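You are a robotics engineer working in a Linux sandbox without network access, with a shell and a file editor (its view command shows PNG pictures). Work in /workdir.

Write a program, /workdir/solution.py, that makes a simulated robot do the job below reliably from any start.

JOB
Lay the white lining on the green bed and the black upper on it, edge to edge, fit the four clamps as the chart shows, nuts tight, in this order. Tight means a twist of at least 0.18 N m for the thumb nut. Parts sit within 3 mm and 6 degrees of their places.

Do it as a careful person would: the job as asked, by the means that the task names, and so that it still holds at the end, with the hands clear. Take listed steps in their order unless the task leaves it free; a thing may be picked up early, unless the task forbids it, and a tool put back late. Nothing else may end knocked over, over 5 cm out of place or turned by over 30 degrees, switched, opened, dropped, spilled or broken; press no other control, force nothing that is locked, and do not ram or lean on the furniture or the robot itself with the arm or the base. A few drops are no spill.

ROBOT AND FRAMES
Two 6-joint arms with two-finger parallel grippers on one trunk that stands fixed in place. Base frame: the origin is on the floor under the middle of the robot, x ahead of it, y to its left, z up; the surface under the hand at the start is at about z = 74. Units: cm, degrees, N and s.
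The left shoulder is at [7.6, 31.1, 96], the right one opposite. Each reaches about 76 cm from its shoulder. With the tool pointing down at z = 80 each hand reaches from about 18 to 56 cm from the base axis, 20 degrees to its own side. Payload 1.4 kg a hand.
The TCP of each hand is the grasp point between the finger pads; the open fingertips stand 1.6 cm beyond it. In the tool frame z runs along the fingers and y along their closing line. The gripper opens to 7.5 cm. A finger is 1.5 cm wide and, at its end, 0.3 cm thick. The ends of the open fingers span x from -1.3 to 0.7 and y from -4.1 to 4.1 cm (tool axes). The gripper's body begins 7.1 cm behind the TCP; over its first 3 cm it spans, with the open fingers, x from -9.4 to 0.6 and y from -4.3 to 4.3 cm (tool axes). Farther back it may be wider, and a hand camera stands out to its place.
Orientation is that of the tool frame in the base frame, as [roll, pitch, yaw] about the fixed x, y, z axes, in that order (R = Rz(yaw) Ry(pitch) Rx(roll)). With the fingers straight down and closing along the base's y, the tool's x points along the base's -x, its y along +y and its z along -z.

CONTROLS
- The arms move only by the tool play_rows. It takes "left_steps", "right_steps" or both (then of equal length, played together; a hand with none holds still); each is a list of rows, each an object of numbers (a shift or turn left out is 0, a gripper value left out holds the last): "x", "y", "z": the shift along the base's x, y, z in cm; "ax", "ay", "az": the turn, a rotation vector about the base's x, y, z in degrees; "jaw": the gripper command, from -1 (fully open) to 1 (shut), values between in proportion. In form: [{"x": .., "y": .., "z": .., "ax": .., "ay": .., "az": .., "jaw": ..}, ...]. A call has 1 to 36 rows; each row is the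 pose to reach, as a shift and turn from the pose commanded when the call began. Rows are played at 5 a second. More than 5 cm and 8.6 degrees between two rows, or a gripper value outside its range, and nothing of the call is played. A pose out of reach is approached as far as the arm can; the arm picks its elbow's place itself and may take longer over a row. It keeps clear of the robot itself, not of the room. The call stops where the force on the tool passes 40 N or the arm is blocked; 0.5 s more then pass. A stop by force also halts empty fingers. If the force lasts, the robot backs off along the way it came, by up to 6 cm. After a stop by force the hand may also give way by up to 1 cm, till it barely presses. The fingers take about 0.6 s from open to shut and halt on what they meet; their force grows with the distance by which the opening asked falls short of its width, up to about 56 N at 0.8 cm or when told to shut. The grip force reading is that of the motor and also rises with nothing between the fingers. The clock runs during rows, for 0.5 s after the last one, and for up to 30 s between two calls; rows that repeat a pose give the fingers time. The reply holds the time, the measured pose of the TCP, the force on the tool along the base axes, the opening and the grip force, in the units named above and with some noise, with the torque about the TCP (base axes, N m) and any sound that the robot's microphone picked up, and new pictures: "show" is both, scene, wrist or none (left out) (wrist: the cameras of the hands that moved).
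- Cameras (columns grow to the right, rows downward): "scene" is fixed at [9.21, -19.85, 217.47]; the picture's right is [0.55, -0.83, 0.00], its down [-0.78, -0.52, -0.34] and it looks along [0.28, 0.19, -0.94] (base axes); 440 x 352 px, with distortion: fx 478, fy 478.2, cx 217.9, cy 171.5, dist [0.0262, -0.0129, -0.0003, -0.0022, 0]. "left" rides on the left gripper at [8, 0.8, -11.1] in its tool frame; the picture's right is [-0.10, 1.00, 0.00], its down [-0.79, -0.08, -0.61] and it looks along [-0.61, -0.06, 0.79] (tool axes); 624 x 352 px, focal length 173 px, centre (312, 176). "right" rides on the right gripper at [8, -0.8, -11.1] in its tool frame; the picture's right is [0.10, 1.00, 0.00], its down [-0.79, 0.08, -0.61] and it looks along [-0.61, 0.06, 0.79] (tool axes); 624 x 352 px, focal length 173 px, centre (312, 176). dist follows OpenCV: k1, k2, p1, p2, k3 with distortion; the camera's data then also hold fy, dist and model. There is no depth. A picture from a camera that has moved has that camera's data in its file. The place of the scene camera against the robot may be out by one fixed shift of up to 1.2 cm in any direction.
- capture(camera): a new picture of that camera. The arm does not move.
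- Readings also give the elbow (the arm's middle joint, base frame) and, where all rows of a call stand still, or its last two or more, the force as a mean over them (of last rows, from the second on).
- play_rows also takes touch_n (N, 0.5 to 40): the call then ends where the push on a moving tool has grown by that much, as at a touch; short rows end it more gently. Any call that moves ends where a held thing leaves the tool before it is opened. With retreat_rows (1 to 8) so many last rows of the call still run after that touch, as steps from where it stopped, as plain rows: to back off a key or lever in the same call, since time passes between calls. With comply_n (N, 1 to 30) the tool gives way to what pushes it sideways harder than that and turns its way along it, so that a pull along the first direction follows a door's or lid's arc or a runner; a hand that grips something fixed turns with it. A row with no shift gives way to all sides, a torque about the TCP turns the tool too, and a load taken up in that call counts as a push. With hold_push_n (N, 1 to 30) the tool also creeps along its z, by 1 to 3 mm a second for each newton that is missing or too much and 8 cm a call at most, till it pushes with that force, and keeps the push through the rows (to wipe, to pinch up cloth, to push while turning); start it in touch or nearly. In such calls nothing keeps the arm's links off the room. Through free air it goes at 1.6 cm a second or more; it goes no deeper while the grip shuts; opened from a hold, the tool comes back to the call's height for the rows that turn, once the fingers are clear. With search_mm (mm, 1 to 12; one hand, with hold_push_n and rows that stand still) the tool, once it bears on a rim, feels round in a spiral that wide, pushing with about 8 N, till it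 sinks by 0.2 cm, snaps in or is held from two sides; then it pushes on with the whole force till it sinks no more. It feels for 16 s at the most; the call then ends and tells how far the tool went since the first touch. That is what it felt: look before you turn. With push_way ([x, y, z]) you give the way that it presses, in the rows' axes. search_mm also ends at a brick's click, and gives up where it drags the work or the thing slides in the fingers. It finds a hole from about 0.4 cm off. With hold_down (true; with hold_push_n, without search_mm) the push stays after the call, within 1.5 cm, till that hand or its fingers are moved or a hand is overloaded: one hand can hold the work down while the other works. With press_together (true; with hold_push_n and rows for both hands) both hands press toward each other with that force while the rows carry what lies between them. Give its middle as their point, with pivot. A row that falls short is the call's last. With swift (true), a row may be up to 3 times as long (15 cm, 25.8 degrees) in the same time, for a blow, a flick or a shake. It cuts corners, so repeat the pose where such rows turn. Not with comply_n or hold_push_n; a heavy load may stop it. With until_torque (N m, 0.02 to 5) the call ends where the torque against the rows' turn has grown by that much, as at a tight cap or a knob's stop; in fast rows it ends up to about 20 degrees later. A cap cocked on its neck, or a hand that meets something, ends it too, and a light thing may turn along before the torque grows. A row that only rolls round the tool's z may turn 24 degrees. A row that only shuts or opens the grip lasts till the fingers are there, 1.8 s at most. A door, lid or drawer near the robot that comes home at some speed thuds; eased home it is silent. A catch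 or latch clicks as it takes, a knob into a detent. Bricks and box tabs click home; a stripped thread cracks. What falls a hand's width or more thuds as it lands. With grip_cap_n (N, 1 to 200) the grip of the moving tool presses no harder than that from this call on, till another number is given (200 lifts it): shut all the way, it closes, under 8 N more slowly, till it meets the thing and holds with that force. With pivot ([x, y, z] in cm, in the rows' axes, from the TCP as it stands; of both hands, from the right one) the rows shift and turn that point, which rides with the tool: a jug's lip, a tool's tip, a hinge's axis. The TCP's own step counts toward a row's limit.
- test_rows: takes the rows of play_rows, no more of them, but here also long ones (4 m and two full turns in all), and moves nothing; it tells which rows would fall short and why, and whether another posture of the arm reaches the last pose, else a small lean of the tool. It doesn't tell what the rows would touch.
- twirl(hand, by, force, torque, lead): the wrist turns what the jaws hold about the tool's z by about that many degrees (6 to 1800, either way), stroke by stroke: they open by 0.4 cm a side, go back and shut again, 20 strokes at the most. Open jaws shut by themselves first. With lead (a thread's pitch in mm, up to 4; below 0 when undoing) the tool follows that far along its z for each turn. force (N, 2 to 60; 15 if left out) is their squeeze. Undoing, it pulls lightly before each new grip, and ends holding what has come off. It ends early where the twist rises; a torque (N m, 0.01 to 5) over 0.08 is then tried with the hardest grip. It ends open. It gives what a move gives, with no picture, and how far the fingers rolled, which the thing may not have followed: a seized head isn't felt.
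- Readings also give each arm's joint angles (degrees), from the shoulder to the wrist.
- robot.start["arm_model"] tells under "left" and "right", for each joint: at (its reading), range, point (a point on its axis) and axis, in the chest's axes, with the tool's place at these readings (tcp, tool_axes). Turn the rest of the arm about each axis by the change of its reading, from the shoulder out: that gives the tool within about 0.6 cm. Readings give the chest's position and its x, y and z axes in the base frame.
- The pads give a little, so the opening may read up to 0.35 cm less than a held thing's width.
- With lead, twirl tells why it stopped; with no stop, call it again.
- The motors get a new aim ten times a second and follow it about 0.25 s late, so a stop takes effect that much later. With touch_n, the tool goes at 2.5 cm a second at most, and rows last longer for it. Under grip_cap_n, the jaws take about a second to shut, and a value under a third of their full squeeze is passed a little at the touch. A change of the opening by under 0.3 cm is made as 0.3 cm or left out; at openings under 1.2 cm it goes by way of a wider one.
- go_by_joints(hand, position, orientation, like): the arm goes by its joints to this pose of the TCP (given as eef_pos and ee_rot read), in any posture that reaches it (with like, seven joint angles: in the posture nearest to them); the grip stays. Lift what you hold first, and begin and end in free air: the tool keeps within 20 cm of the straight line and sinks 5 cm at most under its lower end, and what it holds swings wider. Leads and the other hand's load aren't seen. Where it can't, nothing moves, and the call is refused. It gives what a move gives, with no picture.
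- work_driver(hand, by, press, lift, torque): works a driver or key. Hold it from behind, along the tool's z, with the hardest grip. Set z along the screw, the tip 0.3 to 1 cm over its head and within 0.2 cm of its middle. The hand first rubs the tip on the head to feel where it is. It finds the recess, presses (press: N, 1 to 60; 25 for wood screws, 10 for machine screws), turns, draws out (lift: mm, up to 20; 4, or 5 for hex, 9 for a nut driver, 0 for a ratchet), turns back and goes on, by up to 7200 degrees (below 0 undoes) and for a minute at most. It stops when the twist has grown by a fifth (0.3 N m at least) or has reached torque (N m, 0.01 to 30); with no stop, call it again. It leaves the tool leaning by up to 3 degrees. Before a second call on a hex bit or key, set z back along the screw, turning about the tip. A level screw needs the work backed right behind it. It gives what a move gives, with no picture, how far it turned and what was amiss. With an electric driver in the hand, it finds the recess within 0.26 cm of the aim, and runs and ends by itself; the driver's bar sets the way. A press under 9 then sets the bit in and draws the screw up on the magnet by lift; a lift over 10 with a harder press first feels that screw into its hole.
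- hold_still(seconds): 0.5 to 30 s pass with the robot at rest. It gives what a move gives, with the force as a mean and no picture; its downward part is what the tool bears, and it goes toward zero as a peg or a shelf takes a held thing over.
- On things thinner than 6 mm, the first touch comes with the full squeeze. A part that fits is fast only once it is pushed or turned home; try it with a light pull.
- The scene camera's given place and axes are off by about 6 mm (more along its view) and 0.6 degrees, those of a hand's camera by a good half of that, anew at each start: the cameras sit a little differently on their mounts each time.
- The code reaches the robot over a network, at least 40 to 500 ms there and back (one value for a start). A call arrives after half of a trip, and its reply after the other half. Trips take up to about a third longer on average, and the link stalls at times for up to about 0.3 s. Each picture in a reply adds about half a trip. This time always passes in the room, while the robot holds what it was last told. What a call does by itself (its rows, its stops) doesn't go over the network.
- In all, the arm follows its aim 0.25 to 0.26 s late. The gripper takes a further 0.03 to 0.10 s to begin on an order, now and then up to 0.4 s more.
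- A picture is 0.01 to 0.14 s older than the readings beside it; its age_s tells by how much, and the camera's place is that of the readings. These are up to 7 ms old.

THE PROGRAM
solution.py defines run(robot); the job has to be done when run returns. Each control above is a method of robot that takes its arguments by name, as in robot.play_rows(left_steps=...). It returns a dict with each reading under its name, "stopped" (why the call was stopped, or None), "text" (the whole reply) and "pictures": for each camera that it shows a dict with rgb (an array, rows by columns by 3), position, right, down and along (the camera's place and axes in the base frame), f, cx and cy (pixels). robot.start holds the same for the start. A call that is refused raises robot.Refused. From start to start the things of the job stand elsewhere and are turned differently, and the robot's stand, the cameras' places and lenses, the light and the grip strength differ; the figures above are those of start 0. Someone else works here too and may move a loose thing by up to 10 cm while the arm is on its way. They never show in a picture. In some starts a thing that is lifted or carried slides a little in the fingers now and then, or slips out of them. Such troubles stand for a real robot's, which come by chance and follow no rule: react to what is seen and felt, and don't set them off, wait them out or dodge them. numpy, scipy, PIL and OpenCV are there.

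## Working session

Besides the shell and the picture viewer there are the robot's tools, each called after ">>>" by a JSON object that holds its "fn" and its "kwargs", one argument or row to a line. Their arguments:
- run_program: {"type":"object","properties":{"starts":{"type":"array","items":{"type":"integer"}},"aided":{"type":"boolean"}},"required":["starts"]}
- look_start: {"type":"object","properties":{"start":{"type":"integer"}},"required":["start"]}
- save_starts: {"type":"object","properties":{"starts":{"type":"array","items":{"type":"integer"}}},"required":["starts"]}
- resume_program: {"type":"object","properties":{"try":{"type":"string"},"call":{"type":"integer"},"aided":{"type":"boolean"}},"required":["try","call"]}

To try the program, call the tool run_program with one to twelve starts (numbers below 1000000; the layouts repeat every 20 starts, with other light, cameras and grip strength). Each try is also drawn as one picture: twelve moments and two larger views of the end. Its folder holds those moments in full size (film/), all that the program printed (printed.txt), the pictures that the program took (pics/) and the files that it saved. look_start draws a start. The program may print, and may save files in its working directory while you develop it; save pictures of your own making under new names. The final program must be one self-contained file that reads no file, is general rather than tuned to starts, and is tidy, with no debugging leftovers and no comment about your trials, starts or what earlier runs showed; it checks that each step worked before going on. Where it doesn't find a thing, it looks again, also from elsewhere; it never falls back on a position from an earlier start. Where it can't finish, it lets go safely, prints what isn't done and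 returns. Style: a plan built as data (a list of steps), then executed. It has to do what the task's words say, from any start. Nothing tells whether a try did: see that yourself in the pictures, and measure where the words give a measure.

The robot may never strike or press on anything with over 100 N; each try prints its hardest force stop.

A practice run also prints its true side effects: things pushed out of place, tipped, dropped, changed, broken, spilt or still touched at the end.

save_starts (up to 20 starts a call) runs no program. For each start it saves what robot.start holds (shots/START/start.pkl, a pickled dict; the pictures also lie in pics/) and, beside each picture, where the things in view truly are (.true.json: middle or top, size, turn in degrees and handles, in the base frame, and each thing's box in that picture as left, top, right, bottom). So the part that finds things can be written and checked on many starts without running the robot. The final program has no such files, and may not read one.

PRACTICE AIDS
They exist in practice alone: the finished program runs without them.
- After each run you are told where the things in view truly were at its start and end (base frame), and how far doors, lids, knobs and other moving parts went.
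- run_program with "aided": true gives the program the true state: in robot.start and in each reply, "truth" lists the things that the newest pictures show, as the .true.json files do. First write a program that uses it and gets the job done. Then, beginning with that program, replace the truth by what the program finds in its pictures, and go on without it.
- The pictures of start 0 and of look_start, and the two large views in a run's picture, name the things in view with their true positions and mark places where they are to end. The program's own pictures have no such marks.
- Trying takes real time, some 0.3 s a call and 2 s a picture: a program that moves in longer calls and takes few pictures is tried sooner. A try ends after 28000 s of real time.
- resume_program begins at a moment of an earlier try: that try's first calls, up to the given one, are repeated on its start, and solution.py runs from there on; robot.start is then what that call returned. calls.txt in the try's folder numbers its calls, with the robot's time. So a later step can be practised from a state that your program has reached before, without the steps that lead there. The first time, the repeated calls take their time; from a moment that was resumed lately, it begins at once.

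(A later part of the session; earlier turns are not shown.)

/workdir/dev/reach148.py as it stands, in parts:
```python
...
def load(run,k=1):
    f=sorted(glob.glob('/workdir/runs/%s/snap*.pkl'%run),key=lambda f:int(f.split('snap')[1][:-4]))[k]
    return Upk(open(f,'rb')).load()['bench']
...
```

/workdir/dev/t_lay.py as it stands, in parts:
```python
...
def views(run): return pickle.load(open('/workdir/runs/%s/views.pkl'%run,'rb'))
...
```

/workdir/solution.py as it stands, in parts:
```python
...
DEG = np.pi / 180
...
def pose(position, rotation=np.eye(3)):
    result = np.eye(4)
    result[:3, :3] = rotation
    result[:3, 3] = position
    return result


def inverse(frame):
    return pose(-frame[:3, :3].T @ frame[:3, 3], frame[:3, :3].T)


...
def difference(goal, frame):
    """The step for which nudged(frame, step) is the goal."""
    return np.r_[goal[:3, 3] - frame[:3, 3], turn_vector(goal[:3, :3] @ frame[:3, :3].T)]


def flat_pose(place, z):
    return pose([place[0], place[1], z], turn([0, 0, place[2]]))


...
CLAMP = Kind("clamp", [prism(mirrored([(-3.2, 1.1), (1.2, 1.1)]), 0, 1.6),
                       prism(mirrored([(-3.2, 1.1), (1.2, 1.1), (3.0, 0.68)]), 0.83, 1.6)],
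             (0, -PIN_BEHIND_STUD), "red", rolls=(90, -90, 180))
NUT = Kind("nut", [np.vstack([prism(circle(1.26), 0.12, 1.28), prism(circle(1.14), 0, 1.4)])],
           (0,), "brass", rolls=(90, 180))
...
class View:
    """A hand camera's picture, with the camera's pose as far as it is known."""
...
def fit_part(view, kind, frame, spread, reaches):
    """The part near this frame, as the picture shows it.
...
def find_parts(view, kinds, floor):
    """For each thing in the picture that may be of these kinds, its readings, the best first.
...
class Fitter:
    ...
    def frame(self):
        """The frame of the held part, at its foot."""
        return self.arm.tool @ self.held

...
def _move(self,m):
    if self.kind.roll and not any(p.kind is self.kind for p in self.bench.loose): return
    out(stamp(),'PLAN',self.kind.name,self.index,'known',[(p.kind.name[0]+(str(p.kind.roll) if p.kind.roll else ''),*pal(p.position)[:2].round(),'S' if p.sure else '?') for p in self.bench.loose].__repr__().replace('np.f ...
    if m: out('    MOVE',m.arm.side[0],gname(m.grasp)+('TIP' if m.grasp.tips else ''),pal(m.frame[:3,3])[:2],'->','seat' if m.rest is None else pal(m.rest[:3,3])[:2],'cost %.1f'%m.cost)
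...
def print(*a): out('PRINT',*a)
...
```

View /tmp/m.png

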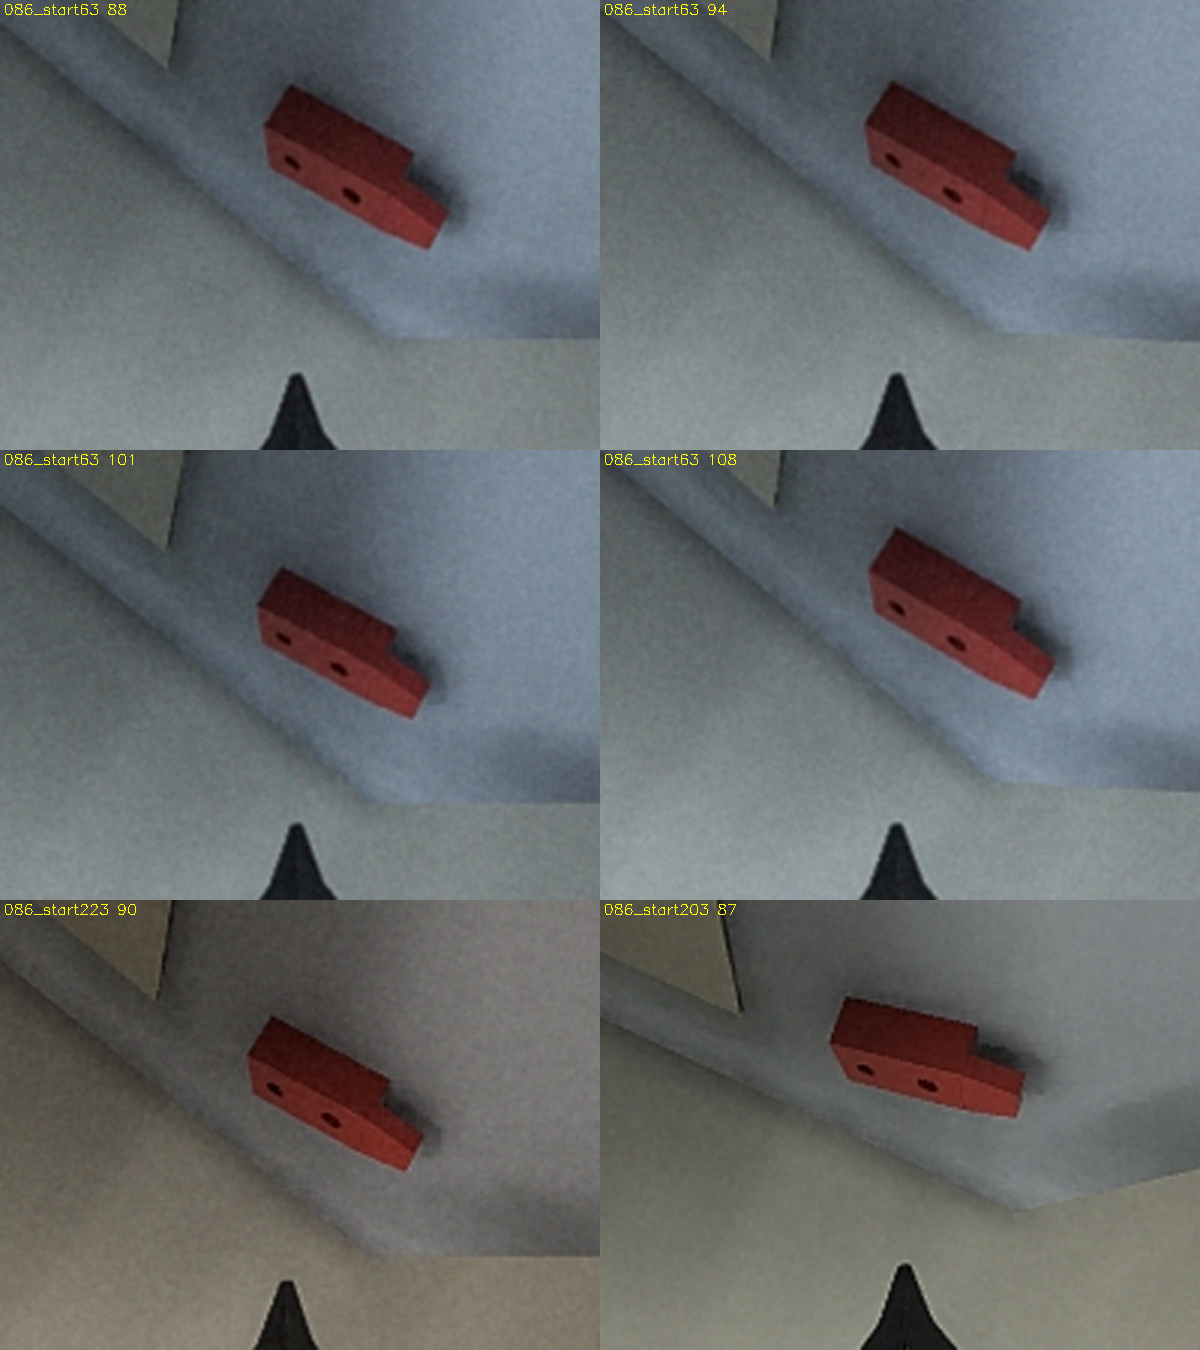

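```bash
cd /workdir && grep -n "def flat_spread" -A4 src/*.py; sed -n '/^class View/,/^def find_flat/p' src/30_vision.py | head -215; cat dev/vw.py | head -20
```

```text
src/30_vision.py:238:def flat_spread(shift, yaw):
src/30_vision.py-239-    return np.array([shift, shift, 0.01, 0, 0, yaw])
src/30_vision.py-240-
src/30_vision.py-241-
src/30_vision.py-242-def find_flat(view, image, polygon, z, middle, reach, least=1.0):
class View:
    """A hand camera's picture, with the camera's pose as far as it is known."""

    def __init__(self, picture, camera, covariance, mount, gap):
        self.rgb = picture["rgb"].astype(np.float32)
        self.focal = picture["f"]
        self.centre = np.array([picture["cx"], picture["cy"]], float)
        self.camera, self.covariance, self.mount, self.gap = camera, covariance, mount, gap
        red, green, blue = cv2.split(self.rgb)
        dark, warm = -(red + green + blue) / 3, (red + green) / 2 - blue
        greenness = green - (red + blue) / 2
        self.channels = {
            "green": greenness,
            "dark": dark,
            "black": dark - 3 * greenness,
            "warm": warm,
            "steel": cv2.GaussianBlur(warm, (0, 0), 0.7),
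            "red": red - (green + blue) / 2,
            "brass": np.minimum(red, green) - blue,
            "pale": red,
        }
        self.hidden = np.zeros(red.shape, np.uint8)
        for solid in hand_solids(gap):
            self.hide(solid, mount)

    @property
    def tool(self):
        return self.camera @ inverse(self.mount)

    def hide(self, solid, camera=None, border=3):
        """Leaves the part of the picture that a convex solid covers out of all searches."""
        pixels, depth = self.project(solid, camera)
        if depth.min() > 0.3:
            hull = cv2.convexHull(np.round(np.clip(pixels, -4000, 4000)).astype(np.int32))
            cv2.fillConvexPoly(self.hidden, hull, 1)
            cv2.polylines(self.hidden, [hull], True, 1, 2 * border)

    def project(self, points, camera=None):
        local = apply(inverse(self.camera if camera is None else camera), points)
        depth = local[..., 2:]
        return local[..., :2] / np.maximum(depth, 0.05) * self.focal + self.centre, depth[..., 0]

    def on_plane(self, pixels, z):
        """Where the rays through these pixels meet a level plane; nan where they don't."""
        flat = (np.asarray(pixels, float) - self.centre) / self.focal
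        rays = np.concatenate([flat, np.ones(flat.shape[:-1] + (1,))], -1) @ self.camera[:3, :3].T
        reach = (z - self.camera[2, 3]) / np.where(rays[..., 2:] < -0.05, rays[..., 2:], np.nan)
        return self.camera[:3, 3] + rays * reach

    def shows(self, pixels, masked=True):
        height, width = self.hidden.shape
        inside = ((pixels > 3) & (pixels < [width - 4, height - 4])).all(-1)
        if not masked:
            return inside
        index = np.clip(np.round(pixels), 0, [width - 1, height - 1]).astype(int)
        return inside & (self.hidden[index[..., 1], index[..., 0]] == 0)

    @staticmethod
    def sample(image, pixels):
        if not pixels.size:
            return np.zeros(pixels.shape[:-1] + image.shape[2:])
        grid = np.ascontiguousarray(pixels, np.float32).reshape(len(pixels), -1, 2)
        values = cv2.remap(image, grid, None, cv2.INTER_LINEAR, borderMode=cv2.BORDER_REPLICATE)
        return values.reshape(pixels.shape[:-1] + image.shape[2:])

    def edges(self, channel, pixels, normals, reach):
        """Along each outward normal, where the channel falls most steeply, and how steeply."""
        runs = np.arange(-reach - 2, reach + 2.01, 0.5)
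        across = np.column_stack([-normals[:, 1], normals[:, 0]])
        profile = sum(self.sample(self.channels[channel], (pixels + k * across)[:, None]
                                  + runs[None, :, None] * normals[:, None]) for k in (-1, 0, 1))
        fall = ndimage.gaussian_filter1d(profile / 3, 1.6, axis=1, order=1) * -2
        best = fall[:, 4:-4].argmax(1) + 4
        before, peak, after = (fall[np.arange(len(best)), best + k] for k in (-1, 0, 1))
        fine = 0.5 * (before - after) / np.minimum(before - 2 * peak + after, -1e-6)
        offsets = runs[best] + 0.5 * np.clip(fine, -1, 1)
        return offsets, np.where((peak >= before) & (peak >= after), peak, 0)

    def tint(self, channel):
        """A colour channel as a share of the brightness, so that shadows count for little."""
        if channel == "dark":
            return -np.log(12 - self.channels["dark"]) / 2
        return self.channels[channel] / (12 - self.channels["dark"])


LEAST_FALL = {"green": 3.0, "dark": 7.0, "warm": 2.5, "steel": 1.2, "red": 2.5, "brass": 1.5,
              "pale": 7.0, "black": 7.0}
EDGE_NOISE = 0.6


class Body:
    """A rigid thing whose outline is sought in a picture.

    Its outline is a function of the eye's position in the body's frame that gives points and
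    tangents, running counterclockwise round the thing as the eye sees it. The spread says how
    far its pose may be off, by a step in world axes; without one it is fixed.
    """

    def __init__(self, frame, outline, channel, spread=None, masked=True, check=None):
        self.frame = self.expected = frame
        self.outline, self.channel, self.masked, self.check = outline, channel, masked, check
        self.spread = None if spread is None else np.maximum(spread, 1e-5)
        self.in_view = self.matched = self.closeness = 0

    def measure(self, view, reach):
        """Finds the outline's edges near where they are expected."""
        self.points, tangents = self.outline(apply(inverse(self.frame), view.camera[:3, 3]))
        world = apply(self.frame, self.points)
        pixels, depth = view.project(world)
        ahead = view.project(apply(self.frame, self.points + 0.02 * tangents))[0] - pixels
        self.normals = unit(np.column_stack([-ahead[:, 1], ahead[:, 0]]))
        self.visible = (depth > 3) & view.shows(pixels, self.masked)
        pixels = np.where(self.visible[:, None], pixels, 0)
        offsets, fall = view.edges(self.channel, pixels, self.normals, reach)
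        self.found = pixels + offsets[:, None] * self.normals
        self.good = (self.visible & (fall > LEAST_FALL[self.channel])
                     & view.shows(self.found, self.masked))
        if self.check:
            self.good &= self.check(view, self.found, self.normals)

    def linearise(self, view):
        """Each edge's miss in pixels, with its slopes by the camera's step and by the body's."""
        world = apply(self.frame, self.points[self.good])
        pixels, depth = view.project(world)
        normals = self.normals[self.good]
        misses = ((self.found[self.good] - pixels) * normals).sum(1)
        inward = -((pixels - view.centre) * normals).sum(1)
        slopes = np.column_stack([normals * view.focal, inward]) / depth[:, None]
        slopes = slopes @ view.camera[:3, :3].T
        by_camera = -np.hstack([slopes, cross(world - view.camera[:3, 3], slopes)])
        by_body = np.hstack([slopes, cross(world - self.frame[:3, 3], slopes)])
        self.in_view, self.matched = self.visible.sum(), (np.abs(misses) < 1.0).sum()
        self.closeness = (1 / (1 + misses ** 2)).sum()
        return misses, by_camera, by_body

    @property
    def match(self):
        return self.matched / max(self.in_view, 1)


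def fit(view, bodies, reaches, move_camera=True):
    """Moves the camera and the loose bodies till their outlines lie on the picture's edges.

    Returns what the picture alone says of the camera: a pose and its information matrix.
    """
    loose = [body for body in bodies if body.spread is not None]
    size = 6 + 6 * len(loose)
    expected = view.camera
    prior = np.linalg.inv(view.covariance) if move_camera else 1e10 * np.eye(6)
    for reach in reaches:
        for body in bodies:
            body.measure(view, reach)
        for _ in range(3):
            normal, pull = np.zeros((size, size)), np.zeros(size)
            for body in bodies:
                misses, by_camera, by_body = body.linearise(view)
                slopes = np.zeros((len(misses), size))
                slopes[:, :6] = by_camera
                if body in loose:
                    own = slice(6 + 6 * loose.index(body), 12 + 6 * loose.index(body))
                    slopes[:, own] = by_body
                    normal[own, own] += np.diag(body.spread ** -2.0)
                    pull[own] += difference(body.expected, body.frame) / body.spread ** 2
                scale = max(0.5, reach / 4)
                weights = 1 / (1 + (misses / scale) ** 2) / max(EDGE_NOISE, scale) ** 2
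                normal += slopes.T @ (slopes * weights[:, None])
                pull += slopes.T @ (misses * weights)
            seen = (normal.copy(), pull.copy(), view.camera)
            normal[:6, :6] += prior
            pull[:6] += prior @ difference(expected, view.camera)
            step = np.linalg.solve(normal, pull)
            view.camera = nudged(view.camera, step[:6])
            for k, body in enumerate(loose):
                body.frame = nudged(body.frame, step[6 + 6 * k:12 + 6 * k])
    if move_camera:
        view.covariance = np.linalg.inv(normal)[:6, :6]
    normal, pull, camera = seen
    share = normal[:6, 6:] @ np.linalg.inv(normal[6:, 6:])
    information = normal[:6, :6] - share @ normal[6:, :6]
    damping = np.diag([1.0] * 3 + [400.0] * 3)
    step = np.linalg.solve(information + damping, pull[:6] - share @ pull[6:])
    return nudged(camera, step), information


def flat_outline(polygon, spacing, wall=0.0, where=None):
    """The top of a flat thing, or the part of it where a test holds.

    On its near side it shows its wall, which is that high; with None that side is left out.
    """
    points, tangents = (at_height(part, 0) for part in along_edges(polygon, spacing, 0.6))
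    if where:
        points, tangents = points[where(points)], tangents[where(points)]

    def outline(eye):
        far = cross(points - eye, tangents)[:, 2] > 0
        if wall is None:
            return points[far], tangents[far]
        return points - np.outer(~far, wall * UP), tangents
    return outline


def finger_outline(gap):
    points, tangents = [], []
    for first, count in ((0, 16), (1, 4), (3, 8), (4, 12)):
        side = FINGER[first + 1] - FINGER[first]
        points += [FINGER[first] + side * k for k in np.linspace(0.15, 0.88, count)]
        tangents += [-unit(side)] * count
    points = np.array(points) + [0, gap / 2, 0]
    mirror = np.array([1, -1, 1])
    both = np.vstack([points, points * mirror]), np.vstack([tangents, tangents * -mirror])
    return lambda eye: both


BED_OUTLINE = flat_outline(BED, 0.6)
PLATE_OUTLINE = flat_outline(PLATE, 1.2, wall=None)
import sys,pickle,cv2,numpy as np
sys.path.insert(0,'/workdir/dev')
from mont import mont
ims=[]
crop=[int(v) for v in sys.argv[1].split(',')];scale=float(sys.argv[2]);cols=int(sys.argv[3])
for a in sys.argv[4:]:
    run,ns=a.split(':');V=pickle.load(open(f'/workdir/runs/{run}/views.pkl','rb'))
    for n in ns.split(','):
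        v=[v for v in V if v['n']==int(n)][-1]
        im=cv2.resize(np.ascontiguousarray(v['pic']['rgb'][crop[1]:crop[3],crop[0]:crop[2],::-1]),None,fx=scale,fy=scale,interpolation=cv2.INTER_CUBIC)
        cv2.putText(im,f'{run} {n}',(3,14),0,0.5,(0,255,255),1);ims.append(im)
mont(ims,'/tmp/m.png',cols,1)
```

```bash
cd /workdir && cat > /tmp/fz.py <<'E'
import sys,pickle;sys.path.insert(0,'/workdir')
from solution import *
from builtins import print
for run,ns in (('086_start63',(88,94,101,108)),('086_start223',(90,)),('086_start203',(87,)),('086_start222',(95,)),('085_start23',(19,)),('085_start203',(19,28))):
    V=pickle.load(open(f'/workdir/runs/{run}/views.pkl','rb'))
    for n in ns:
        v=[v for v in V if v['n']==n and not v.get('held')][-1]
        view=View(v['pic'],v['cam'],v['cov'],v['mount'],v['gap'])
        t=max((t for t in v['truth'] if 'clamp' in t['name']),key=lambda t:t['centre'][0])
        tf=v['pallet']@inverse(flat_pose(v['P'],0))@flat_pose([*t['centre'][:2],t['yaw']*DEG+np.pi],74)@pose([0.1,0,0])
        r=find_parts(view,[CLAMP],lambda p:74.0)
        f0=r[0][0].frame if r else tf
        s='%s %d sd_z %.2f flat %s'%(run,n,np.sqrt(v['cov'][2,2]),'%.2f'%r[0][0].match if r else None)
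        for sz in (0.1,0.3,0.6):
            p=fit_part(view,CLAMP,f0,np.array([1,1,sz,0,0,0.3]),(6,4,3,2,2))
            s+=' | %.2f h%.2f %s'%(p.match,p.holes,difference(p.frame,tf)[:3].round(2))
        print(s)
E
python3 /tmp/fz.py
```

```text
086_start63 88 sd_z 0.17 flat None | 0.97 h0.63 [ 0.35 -0.11 -0.38] | 0.97 h0.63 [ 0.45 -0.09 -0.43] | 0.97 h0.63 [ 0.47 -0.09 -0.44]
086_start63 94 sd_z 0.16 flat 0.61 | 0.96 h0.57 [ 0.42 -0.06 -0.3 ] | 0.96 h0.57 [ 0.48 -0.05 -0.34] | 0.96 h0.57 [ 0.49 -0.05 -0.34]
086_start63 101 sd_z 0.15 flat 0.69 | 0.99 h0.56 [ 0.41 -0.04 -0.33] | 0.99 h0.56 [ 0.49 -0.02 -0.38] | 0.99 h0.56 [ 0.5  -0.02 -0.39]
086_start63 108 sd_z 0.14 flat None | 0.97 h0.61 [ 0.34 -0.03 -0.36] | 0.97 h0.62 [ 0.43 -0.02 -0.41] | 0.97 h0.63 [ 0.44 -0.01 -0.41]
086_start223 90 sd_z 0.17 flat 0.92 | 0.99 h0.57 [ 0.4   0.12 -0.22] | 0.99 h0.58 [ 0.46  0.14 -0.25] | 0.99 h0.58 [ 0.47  0.14 -0.26]
086_start203 87 sd_z 0.13 flat 0.70 | 0.96 h0.64 [ 0.39 -0.12 -0.32] | 0.96 h0.64 [ 0.48 -0.11 -0.37] | 0.96 h0.64 [ 0.5  -0.11 -0.38]
086_start222 95 sd_z 0.15 flat 0.95 | 1.00 h0.72 [ 0.48 -0.02 -0.28] | 1.00 h0.72 [ 0.54 -0.06 -0.37] | 1.00 h0.72 [ 0.56 -0.07 -0.38]
085_start23 19 sd_z 0.18 flat 1.00 | 1.00 h0.53 [ 0.59 -0.11 -0.14] | 1.00 h0.53 [ 0.64 -0.1  -0.17] | 1.00 h0.53 [ 0.65 -0.1  -0.17]
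085_start203 19 sd_z 0.19 flat 0.80 | 0.99 h0.65 [ 0.5  -0.16 -0.3 ] | 1.00 h0.65 [ 0.6  -0.14 -0.37] | 1.00 h0.65 [ 0.61 -0.13 -0.38]
085_start203 28 sd_z 0.17 flat 0.93 | 1.00 h0.58 [ 0.41 -0.19 -0.24] | 1.00 h0.59 [ 0.48 -0.17 -0.29] | 1.00 h0.59 [ 0.49 -0.17 -0.3 ]
```

```bash
cd /workdir && cat > /tmp/fz2.py <<'E'
import sys,pickle,glob,time;sys.path.insert(0,'/workdir')
from solution import *
from builtins import print
rows=[]
for d in sorted(glob.glob('/workdir/runs/07[4-7]*/views.pkl'))+sorted(glob.glob('/workdir/runs/086*/views.pkl')):
    for v in pickle.load(open(d,'rb')):
        if v.get('held') or v['cam'][2,3]>92 or v['gap']<4.3 or v['pallet'] is None: continue
        tool=v['cam']@inverse(v['mount']);sh=np.array([6.2,31*(1 if v['side']=='left' else -1)])
        r=np.linalg.norm(tool[:2,3]-sh)
        if r<50 or tool[2,3]>80: continue
        for t in v['truth']:
            kind=CLAMP if 'finger clamp' in t['name'] else NUT if 'thumb nut' in t['name'] else None
            if kind is None or abs(t['centre'][2]-74.75)>0.11: continue
            tf=v['pallet']@inverse(flat_pose(v['P'],0))@flat_pose([*t['centre'][:2],t['yaw']*DEG+np.pi],74)
            if np.linalg.norm(tf[:2,3]-tool[:2,3])>3: continue
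            view=View(v['pic'],v['cam'],v['cov'],v['mount'],v['gap'])
            p=[fit_part(view,kind,tf,np.array([1,1,sz,0,0,0.3]),(10,6,4,3,2,2)) for sz in (0.01,0.3)]
            rows.append((r,kind.name,p[0].match,p[1].match,p[1].frame[2,3]-74))
rows.sort();print(len(rows))
R=np.array([(r[0],r[2],r[3],r[4]) for r in rows])
for lo in range(50,66,3):
    m=(R[:,0]>=lo)&(R[:,0]<lo+3)
    if m.any(): print(lo,m.sum(),'flat min %.2f mean %.2f free min %.2f dz mean %.2f min %.2f'%(R[m,1].min(),R[m,1].mean(),R[m,2].min(),R[m,3].mean(),R[m,3].min()))
print([(round(r[0]),r[1],round(r[2],2),round(r[3],2),round(r[4],2)) for r in rows if r[2]<0.78])
E
python3 /tmp/fz2.py | sed 's/np.float64//g'
```

```text
59
50 12 flat min 0.88 mean 0.96 free min 0.91 dz mean -0.16 min -0.30
53 16 flat min 0.64 mean 0.92 free min 0.81 dz mean -0.12 min -0.32
56 13 flat min 0.00 mean 0.81 free min 0.00 dz mean -0.11 min -0.37
59 13 flat min 0.61 mean 0.91 free min 0.81 dz mean -0.16 min -0.35
62 4 flat min 0.47 mean 0.78 free min 0.83 dz mean -0.11 min -0.27
65 1 flat min 1.00 mean 1.00 free min 1.00 dz mean -0.07 min -0.07
[(56, 'clamp', (0.64), (1.0), (-0.32)), (57, 'clamp', (0.0), (0.0), (0.0)), (57, 'clamp', (0.67), (1.0), (-0.37)), (57, 'clamp', (0.07), (0.09), (-0.09)), (60, 'clamp', (0.68), (0.81), (-0.31)), (60, 'clamp', (0.74), (0.86), (-0.3)), (62, 'clamp', (0.61), (1.0), (-0.35)), (64, 'nut', (0.47), (1.0), (0.23))]
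```

```bash
cd /workdir; ls; wc -l src/*; cat build.py
```

```text
__pycache__
build.py
cand_v3.py
dev
final_v1.py
final_v2.py
pics
runs
shots
solution.py
src
src_ctx10
src_ctx11
src_ctx12
src_ctx13
src_ctx13b
src_ctx14
src_ctx5
src_ctx6
src_ctx8
src_ctx9
start0
v
   241 src/10_geometry.py
   271 src/20_arm.py
   272 src/30_vision.py
   218 src/32_parts.py
   187 src/40_motion.py
   273 src/50_bench.py
   410 src/60_cloth.py
   184 src/70_parts.py
   377 src/75_fitter.py
    39 src/90_plan.py
  2472 total
import sys,glob
parts=sorted(glob.glob('/workdir/src/*.py'))
if len(sys.argv)>1 and sys.argv[1]!='final':
    parts=[p for p in parts if p.split('/')[-1]<sys.argv[1]]+sys.argv[2:]
open('/workdir/solution.py','w').write(''.join(open(p).read() for p in parts))
```

```bash
cd /workdir; cat src/75_fitter*
```

```text
# ---------------------------------------------------------------- fitting a clamp or a nut

MOVES, SEARCHES, OFFERS, TAPS, STROKES = 24, 6, 6, 8, 45
FULL_GRIP = 200
RUNNING_GAP, FREE_GAP = NUT.width - 0.55, NUT.width + 1.5
TIGHT = 0.18


def likeliest_spot(misses, reach):
    """Where best to aim beside a stud as it is seen, given the spots that were not in its reach."""
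    spots = np.moveaxis(np.mgrid[-0.8:0.81:0.04, -0.8:0.81:0.04], 0, -1)
    chance = (1 + (spots ** 2).sum(-1) / 0.3 ** 2) ** -3
    for miss in misses:
        chance *= 1 - 0.75 * np.exp(-(np.linalg.norm(spots - miss, axis=-1) / reach) ** 4)
    return spots.reshape(-1, 2)[ndimage.gaussian_filter(chance, 3).argmax()]


class Fitter:
    """Takes a clamp or a nut off the table and fits it on one stud."""

    kind = None

    def __init__(self, bench, index):
        self.bench, self.rig, self.index = bench, bench.rig, index
        self.planners = [Planner(bench, kind, index) for kind in [self.kind] + self.kind.fallen]
        self.planner = self.arm = self.grasp = self.held = self.origin = None
        self.misses = {arm: [] for arm in bench.arms}
        self.drifts = []

    @property
    def holds(self):
        return abs(self.arm.gap - self.grasp.width) < 0.45

    @property
    def frame(self):
        """The frame of the held part, at its foot."""
        return self.arm.tool @ self.held

    @property
    def height(self):
        return self.frame[2, 3]

    def recognise(self, view, known):
        """The known part with what the view adds to it; None if it is gone or lies another way."""
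        self.bench.notice(view)
        return next((part for part in self.bench.loose
                     if part.kind is known.kind and part.is_at(known.position, 2.5)), None)

    def find_again(self, move):
        """Goes over the part and looks. Its frame for the grasp, or None if it isn't as planned."""
        arm, part, frame, doubted = self.arm, move.part, move.frame, not move.part.sure
        for height in (10, HOVER) if doubted else (HOVER,):
            tool = frame @ self.grasp.before
            back = arm.outward(tool[:3, 3]) * (HOVER - height) / 2
            self.bench.travel(arm, arm.eased(shifted(tool, height * UP + back)),
                              gap=self.grasp.gap, show="wrist")
            view = self.bench.look(arm)
            part = self.recognise(view, part)
            if part is None or not part.sure and height == HOVER:
                if doubted:
                    self.bench.forget(frame[:3, 3])
                return None
            seen = fit_part(view, part.kind, part.frame, flat_spread(1, 0.2), (6, 4, 3, 2))
            step = difference(seen.frame, frame) * [1, 1, 1, 0, 0, not part.kind.round]
            frame = nudged(frame, step)
            if (abs(step[5]) > 25 * DEG or seen.match < 0.5 and height == HOVER
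                    or not self.planner.allows(arm, self.grasp, frame, part)):
                return None
        self.bench.loose.remove(part)
        return arm.tool @ inverse(view.tool) @ frame

    def see_held(self, view):
        """The held part's pose in the tool frame as the view shows it; None if it is askew."""
        world, view.camera = view.camera, self.grasp.tool @ view.mount
        frame = self.fit_held(view) if self.holds else None
        view.camera = world
        return None if frame is None else inverse(self.grasp.tool) @ frame

    def take(self, move):
        """Picks the part up, fingertips on the floor, so that its height in the hand is known."""
        self.arm, self.grasp = arm, grasp = move.arm, move.grasp
        self.origin = self.find_again(move)
        if self.origin is None:
            return False
        tool = self.origin @ grasp.before
        self.rig.go(arm, shifted(tool, HOVER * UP), shifted(tool, 2.1 * UP), stride=1.5)
        self.rig.trim(arm, shifted(tool, 2.1 * UP), within=0.15, tries=2)
        self.rig.press(arm, tool, 1.5, stride=0.9)
        self.rig.stay(arm, hold=1, gap=0, grip_cap_n=FULL_GRIP,
                      show="wrist" if move.rest is None else "none")
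        if not self.holds:
            self.let_go(grasp.gap)
            self.look_round()
            return False
        self.held = self.see_held(self.rig.view(arm)) if move.rest is None else None
        self.bench.held[arm] = move.part.kind, inverse(grasp.tool)
        self.rig.go(arm, shifted(tool, HOVER * UP), stride=1.5)
        return True

    def let_go(self, gap):
        self.bench.held.pop(self.arm, None)
        self.rig.relax(self.arm, gap=gap)
        tool = self.arm.tool
        self.rig.go(self.arm, shifted(tool, 2 * UP), self.arm.eased(shifted(tool, HOVER * UP)),
                    stride=1.2, show="wrist")

    def look_round(self):
        self.bench.notice(self.bench.look(self.arm))

    def set_down(self, rest):
        tool, kind = rest @ self.grasp.tool, self.bench.held[self.arm][0]
        self.bench.travel(self.arm, shifted(tool, HOVER * UP))
        if self.holds:
            self.rig.press(self.arm, tool, 1.0, stride=0.9)
            self.let_go(self.grasp.gap)
            self.bench.loose.append(Part(kind.tipped, rest, match=0) if self.grasp.tips
                                    else Part(kind, rest))
            self.look_round()

    def rake(self, part):
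        """Draws a part that no grasp reaches nearer, with the fingertips. Tells if it tried."""
        self.arm = arm = min(self.bench.arms, key=lambda arm: arm.radius(part.position))
        raking = self.planner.raking(arm, part)
        if raking is None:
            return False
        lookout = shifted(raking[0], 7 * UP - 4 * arm.outward(part.position))
        self.bench.travel(arm, arm.eased(lookout), gap=0, show="wrist")
        view = self.bench.look(arm)
        seen = self.recognise(view, part)
        if seen is None or not seen.sure:
            self.bench.forget(part.position)
            return True
        raking = self.planner.raking(arm, seen, raking[2:])
        if raking is not None:
            first, last = (arm.tool @ inverse(view.tool) @ tool for tool in raking[:2])
            self.rig.go(arm, shifted(first, HOVER * UP), shifted(first, 2 * UP), stride=1.5)
            self.rig.press(arm, first, 2.5)
            stroke = difference(last, first)[:3]
            self.rig.play({arm: between(arm.aim, shifted(arm.aim, stroke), 0.7)})
            self.rig.relax(arm)
            self.rig.go(arm, shifted(arm.tool, 2 * UP + 0.7 * unit(-stroke)),
                        shifted(arm.tool, 7 * UP), stride=2, show="wrist")
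            self.bench.loose.remove(seen)
            self.bench.may_have_fallen.add(self.kind)
            self.look_round()
        return True

    def offer(self, yaw):
        """Holds the part just over its stud. Gives its frame on the stud; None if it has slid."""
        arm = self.arm
        top = flat_pose([*self.bench.seat(self.index, 0)[:2, 3], yaw], STUD_TOP_Z)
        tool = shifted(top, 0.6 * UP) @ inverse(self.held)
        if np.linalg.norm(difference(tool, arm.tool)[:2]) > 2:
            self.bench.travel(arm, shifted(tool, 1.4 * UP))
        else:
            self.rig.go(arm, shifted(arm.tool, (STUD_TOP_Z + 2 - self.height) * UP),
                        shifted(tool, 1.4 * UP), stride=1.2)
        self.rig.go(arm, tool, stride=0.5, hold=2, show="wrist")
        view = self.rig.view(arm)
        held = self.see_held(view)
        if held is None or np.linalg.norm(difference(held, self.held)[:3]) > 0.2:
            return None
        view.hide(apply(held, self.kind.corners), view.mount)
        self.bench.look(arm, view)
        return arm.tool @ inverse(view.tool) @ top

    def tap(self, top, spot):
        """Sets the part down at this spot beside the stud's top as seen; gives where it landed."""
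        aim = spot - np.sum(self.drifts, 0) / (len(self.drifts) + 1)
        self.rig.tap(self.arm, shifted(top, [*aim, 0]), self.held)
        landed = difference(self.frame, top)[:2]
        self.drifts.append(landed - aim)
        return landed

    def lower(self, z, force):
        """Lowers the part straight down to this height, and tells whether it got there."""
        self.rig.press(self.arm, shifted(self.arm.tool, (z - self.height) * UP), force, 0.4)
        return self.height < z + 0.3

    def twist(self, axis, angle, stride=7 * DEG, **options):
        """Turns the held part about the upright through this point, aiming for its height."""
        yaws = place_of(self.frame)[2] + np.linspace(0, angle, 2 + int(abs(angle) / stride))[1:]
        tools = [flat_pose([*axis[:2], yaw], axis[2]) @ inverse(self.held) for yaw in yaws]
        return self.rig.go(self.arm, *tools, pressing=True, **options)

    def carry_out(self, move):
        """Makes one move; tells whether the part is on its stud after it."""
        self.drifts = []
        taken = self.take(move)
        if taken and self.held is not None and self.mount():
            return True
        if not taken or move.rest is None:
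            self.planner.note_failure(move)
        if taken and self.holds:
            self.set_down(self.planner.best_rest(self.arm, self.grasp)
                          if move.rest is None else move.rest)
        return False

    def recover(self, trouble):
        """Gets the hand free after a move that it couldn't finish."""
        print("Trying another way, as %s." % trouble)
        if self.arm in self.bench.held and self.holds:
            try:
                self.set_down(self.planner.best_rest(self.arm, self.grasp))
            except Trouble:
                if self.arm in self.bench.held:
                    self.set_down(self.origin)

    def next_move(self):
        """A move of an upright part, or else of a fallen one; None if there is neither."""
        for self.planner in self.planners:
            move = self.planner.best_move()
            if move is not None:
                return move

    def search(self, attempt):
        self.bench.may_have_fallen.add(self.kind)
        self.bench.search(attempt)

    def bring(self):
        """Makes moves till a part is on the stud."""
        searches = 0
        for _ in range(MOVES):
            move = self.next_move()
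            try:
                if move is not None and self.carry_out(move):
                    return
                parts = [part for part in self.bench.loose if part.kind.upright is self.kind]
                if move is None and not any(self.rake(part) for part in parts):
                    if searches == SEARCHES:
                        break
                    self.search(searches)
                    searches += 1
            except Trouble as trouble:
                if move is not None:
                    self.planner.note_failure(move)
                self.recover(trouble)
            if self.bench.held.pop(self.arm, None):
                print("A %s has slipped out of the fingers." % self.kind.name)
                self.search(1)
        raise Trouble("no %s can be brought onto this stud" % self.kind.name)

    def run(self):
        self.bring()
        self.finish()
        self.bench.fitted.append((self.kind, self.index))


class ClampFitter(Fitter):
    """Sets a clamp over its stud and its pin, down onto the plate."""

    kind = CLAMP

    def fit_held(self, view):
        spread = np.array([0.7, 0.1, 0.01, 0, 0, 2 * DEG])
        part = max((fit_part(view, CLAMP, pose([x, 0, 0]), spread, (6, 4, 3, 2, 2))
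                    for x in (0, -0.5, 0.5)), key=lambda part: part.match)
        return part.frame if part.match > 0.55 else None

    def find_stud(self, top):
        """Taps round the stud's top till the clamp sinks over it."""
        for _ in range(TAPS):
            landed = self.tap(top, likeliest_spot(self.misses[self.arm], 0.15))
            if self.height < top[2, 3] - 0.15:
                if self.lower(top[2, 3] - 0.75, 1.5):
                    return True
                top = shifted(top, (self.height - top[2, 3]) * UP)
            self.misses[self.arm].append(landed)
        return False

    def find_pin(self, top):
        """Lowers the clamp on its stud, turning it to and fro if it comes down on the pin."""
        axis = self.frame[:3, 3]
        for angle in np.array([0, 2, -2, 4, -4, 7, -7]) * DEG:
            if angle:
                self.twist([*axis[:2], self.height - 0.3], angle - difference(self.frame, top)[5])
            if np.hypot(*difference(self.frame, top)[:2]) > 0.8:
                return False
            if self.lower(PLATE_Z, 3):
                return True
        return False

    def mount(self):
        for _ in range(OFFERS):
            top = self.offer(place_of(self.bench.seat(self.index, 0))[2])
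            if top is None:
                return False
            if self.find_stud(top) and self.find_pin(top):
                return True
            self.rig.relax(self.arm)
        return False

    def finish(self):
        self.let_go(CLAMP.width + 1.5)


class NutFitter(Fitter):
    """Starts a nut on its stud, runs it down stroke by stroke, and tightens it."""

    kind = NUT
    first = last = axis = None

    def fit_held(self, view):
        """Finds the nut's far rim; the jaws centre it sideways."""
        shifts, rim = np.outer(np.arange(-1, 1.01, 0.02), [1, 0, 0]), circle(1, 72)[np.r_[-8:9]]
        inner, outer = (view.sample(view.channels["brass"], view.project(
            shifts[:, None] + at_height(radius * rim, 1.34))[0]) for radius in (1.08, 1.32))
        contrast = (inner - outer).mean(1)
        return pose(shifts[contrast.argmax()]) if contrast.max() > 2 else None

    def mount(self):
        """Turns the nut onto the thread, till a light pull doesn't lift it.

        One that won't take after a fall is held to be upside down.
        """
        self.first, self.last, _ = self.planner.stroke(self.arm, self.grasp.tool)
        for _ in range(OFFERS):
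            top = self.offer(self.first)
            if top is None:
                return False
            spot = likeliest_spot(self.misses[self.arm], 0.25)
            for attempt in range(TAPS):
                landed = self.tap(top, spot)
                if np.linalg.norm(landed - spot) < 0.12 + 0.015 * attempt:
                    break
            self.axis = top[:3, 3] + [*landed, 0]
            self.twist(self.axis - 0.7 * UP, max(self.last - self.first, -110 * DEG))
            before = self.height
            self.rig.go(self.arm, shifted(self.arm.tool, 1.1 * UP), stride=0.5, pressing=True,
                        hold=2)
            if self.holds and self.height < before + 0.5:
                return True
            self.misses[self.arm].append(landed)
        if NUT in self.bench.may_have_fallen:
            self.bench.held[self.arm] = NUT_UPSIDE_DOWN, self.held
            self.misses[self.arm] = []
        return False

    def swing(self, yaw, gap, **options):
        """Sets the fingers to this gap, and swings the hand round the stud to this yaw."""
        arm, middle = self.arm, (self.first + self.last) / 2
        now = middle + wrapped(place_of(self.frame)[2] - middle)
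        yaws = np.linspace(now, yaw, 2 + int(abs(yaw - now) / (20 * DEG)))[1:]
        tools = [flat_pose([*self.axis[:2], part], self.axis[2]) @ inverse(self.held)
                 for part in yaws]
        aims, runs = self.rig.route(arm, tools, 3.5, swift=True)
        arrived = self.rig.play({arm: [arm.aim] + aims}, gap=gap, swift=True, **options)
        if arrived and gap > NUT.width:
            arm.infer_aim(runs)
        return arrived

    def tighten(self):
        """Turns the nut on in small steps with the full grip; tells whether it got tight."""
        self.swing(min(self.first, (self.first + self.last) / 2 + 50 * DEG), FREE_GAP)
        self.rig.stay(self.arm, hold=1, gap=0)
        firm = 0
        for _ in range(int(min(self.first - self.last, 110 * DEG) / (7 * DEG))):
            self.twist(self.axis, -6 * DEG, hold=2)
            firm += self.arm.moment[2] > 1.8 * TIGHT
            if self.arm.moment[2] > 2.7 * TIGHT or firm == 5:
                return True
        return False

    def finish(self):
        self.rig.relax(self.arm)
        for _ in range(STROKES):
            self.swing(self.first, FREE_GAP)
            ran = self.swing(self.last, RUNNING_GAP, until_torque=0.2)
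            if not ran or self.arm.moment[2] > 1.5 * TIGHT:
                self.rig.relax(self.arm)
                if self.tighten():
                    self.let_go(FREE_GAP)
                    return
        self.let_go(FREE_GAP)
        raise Trouble("a nut doesn't get tight")
```

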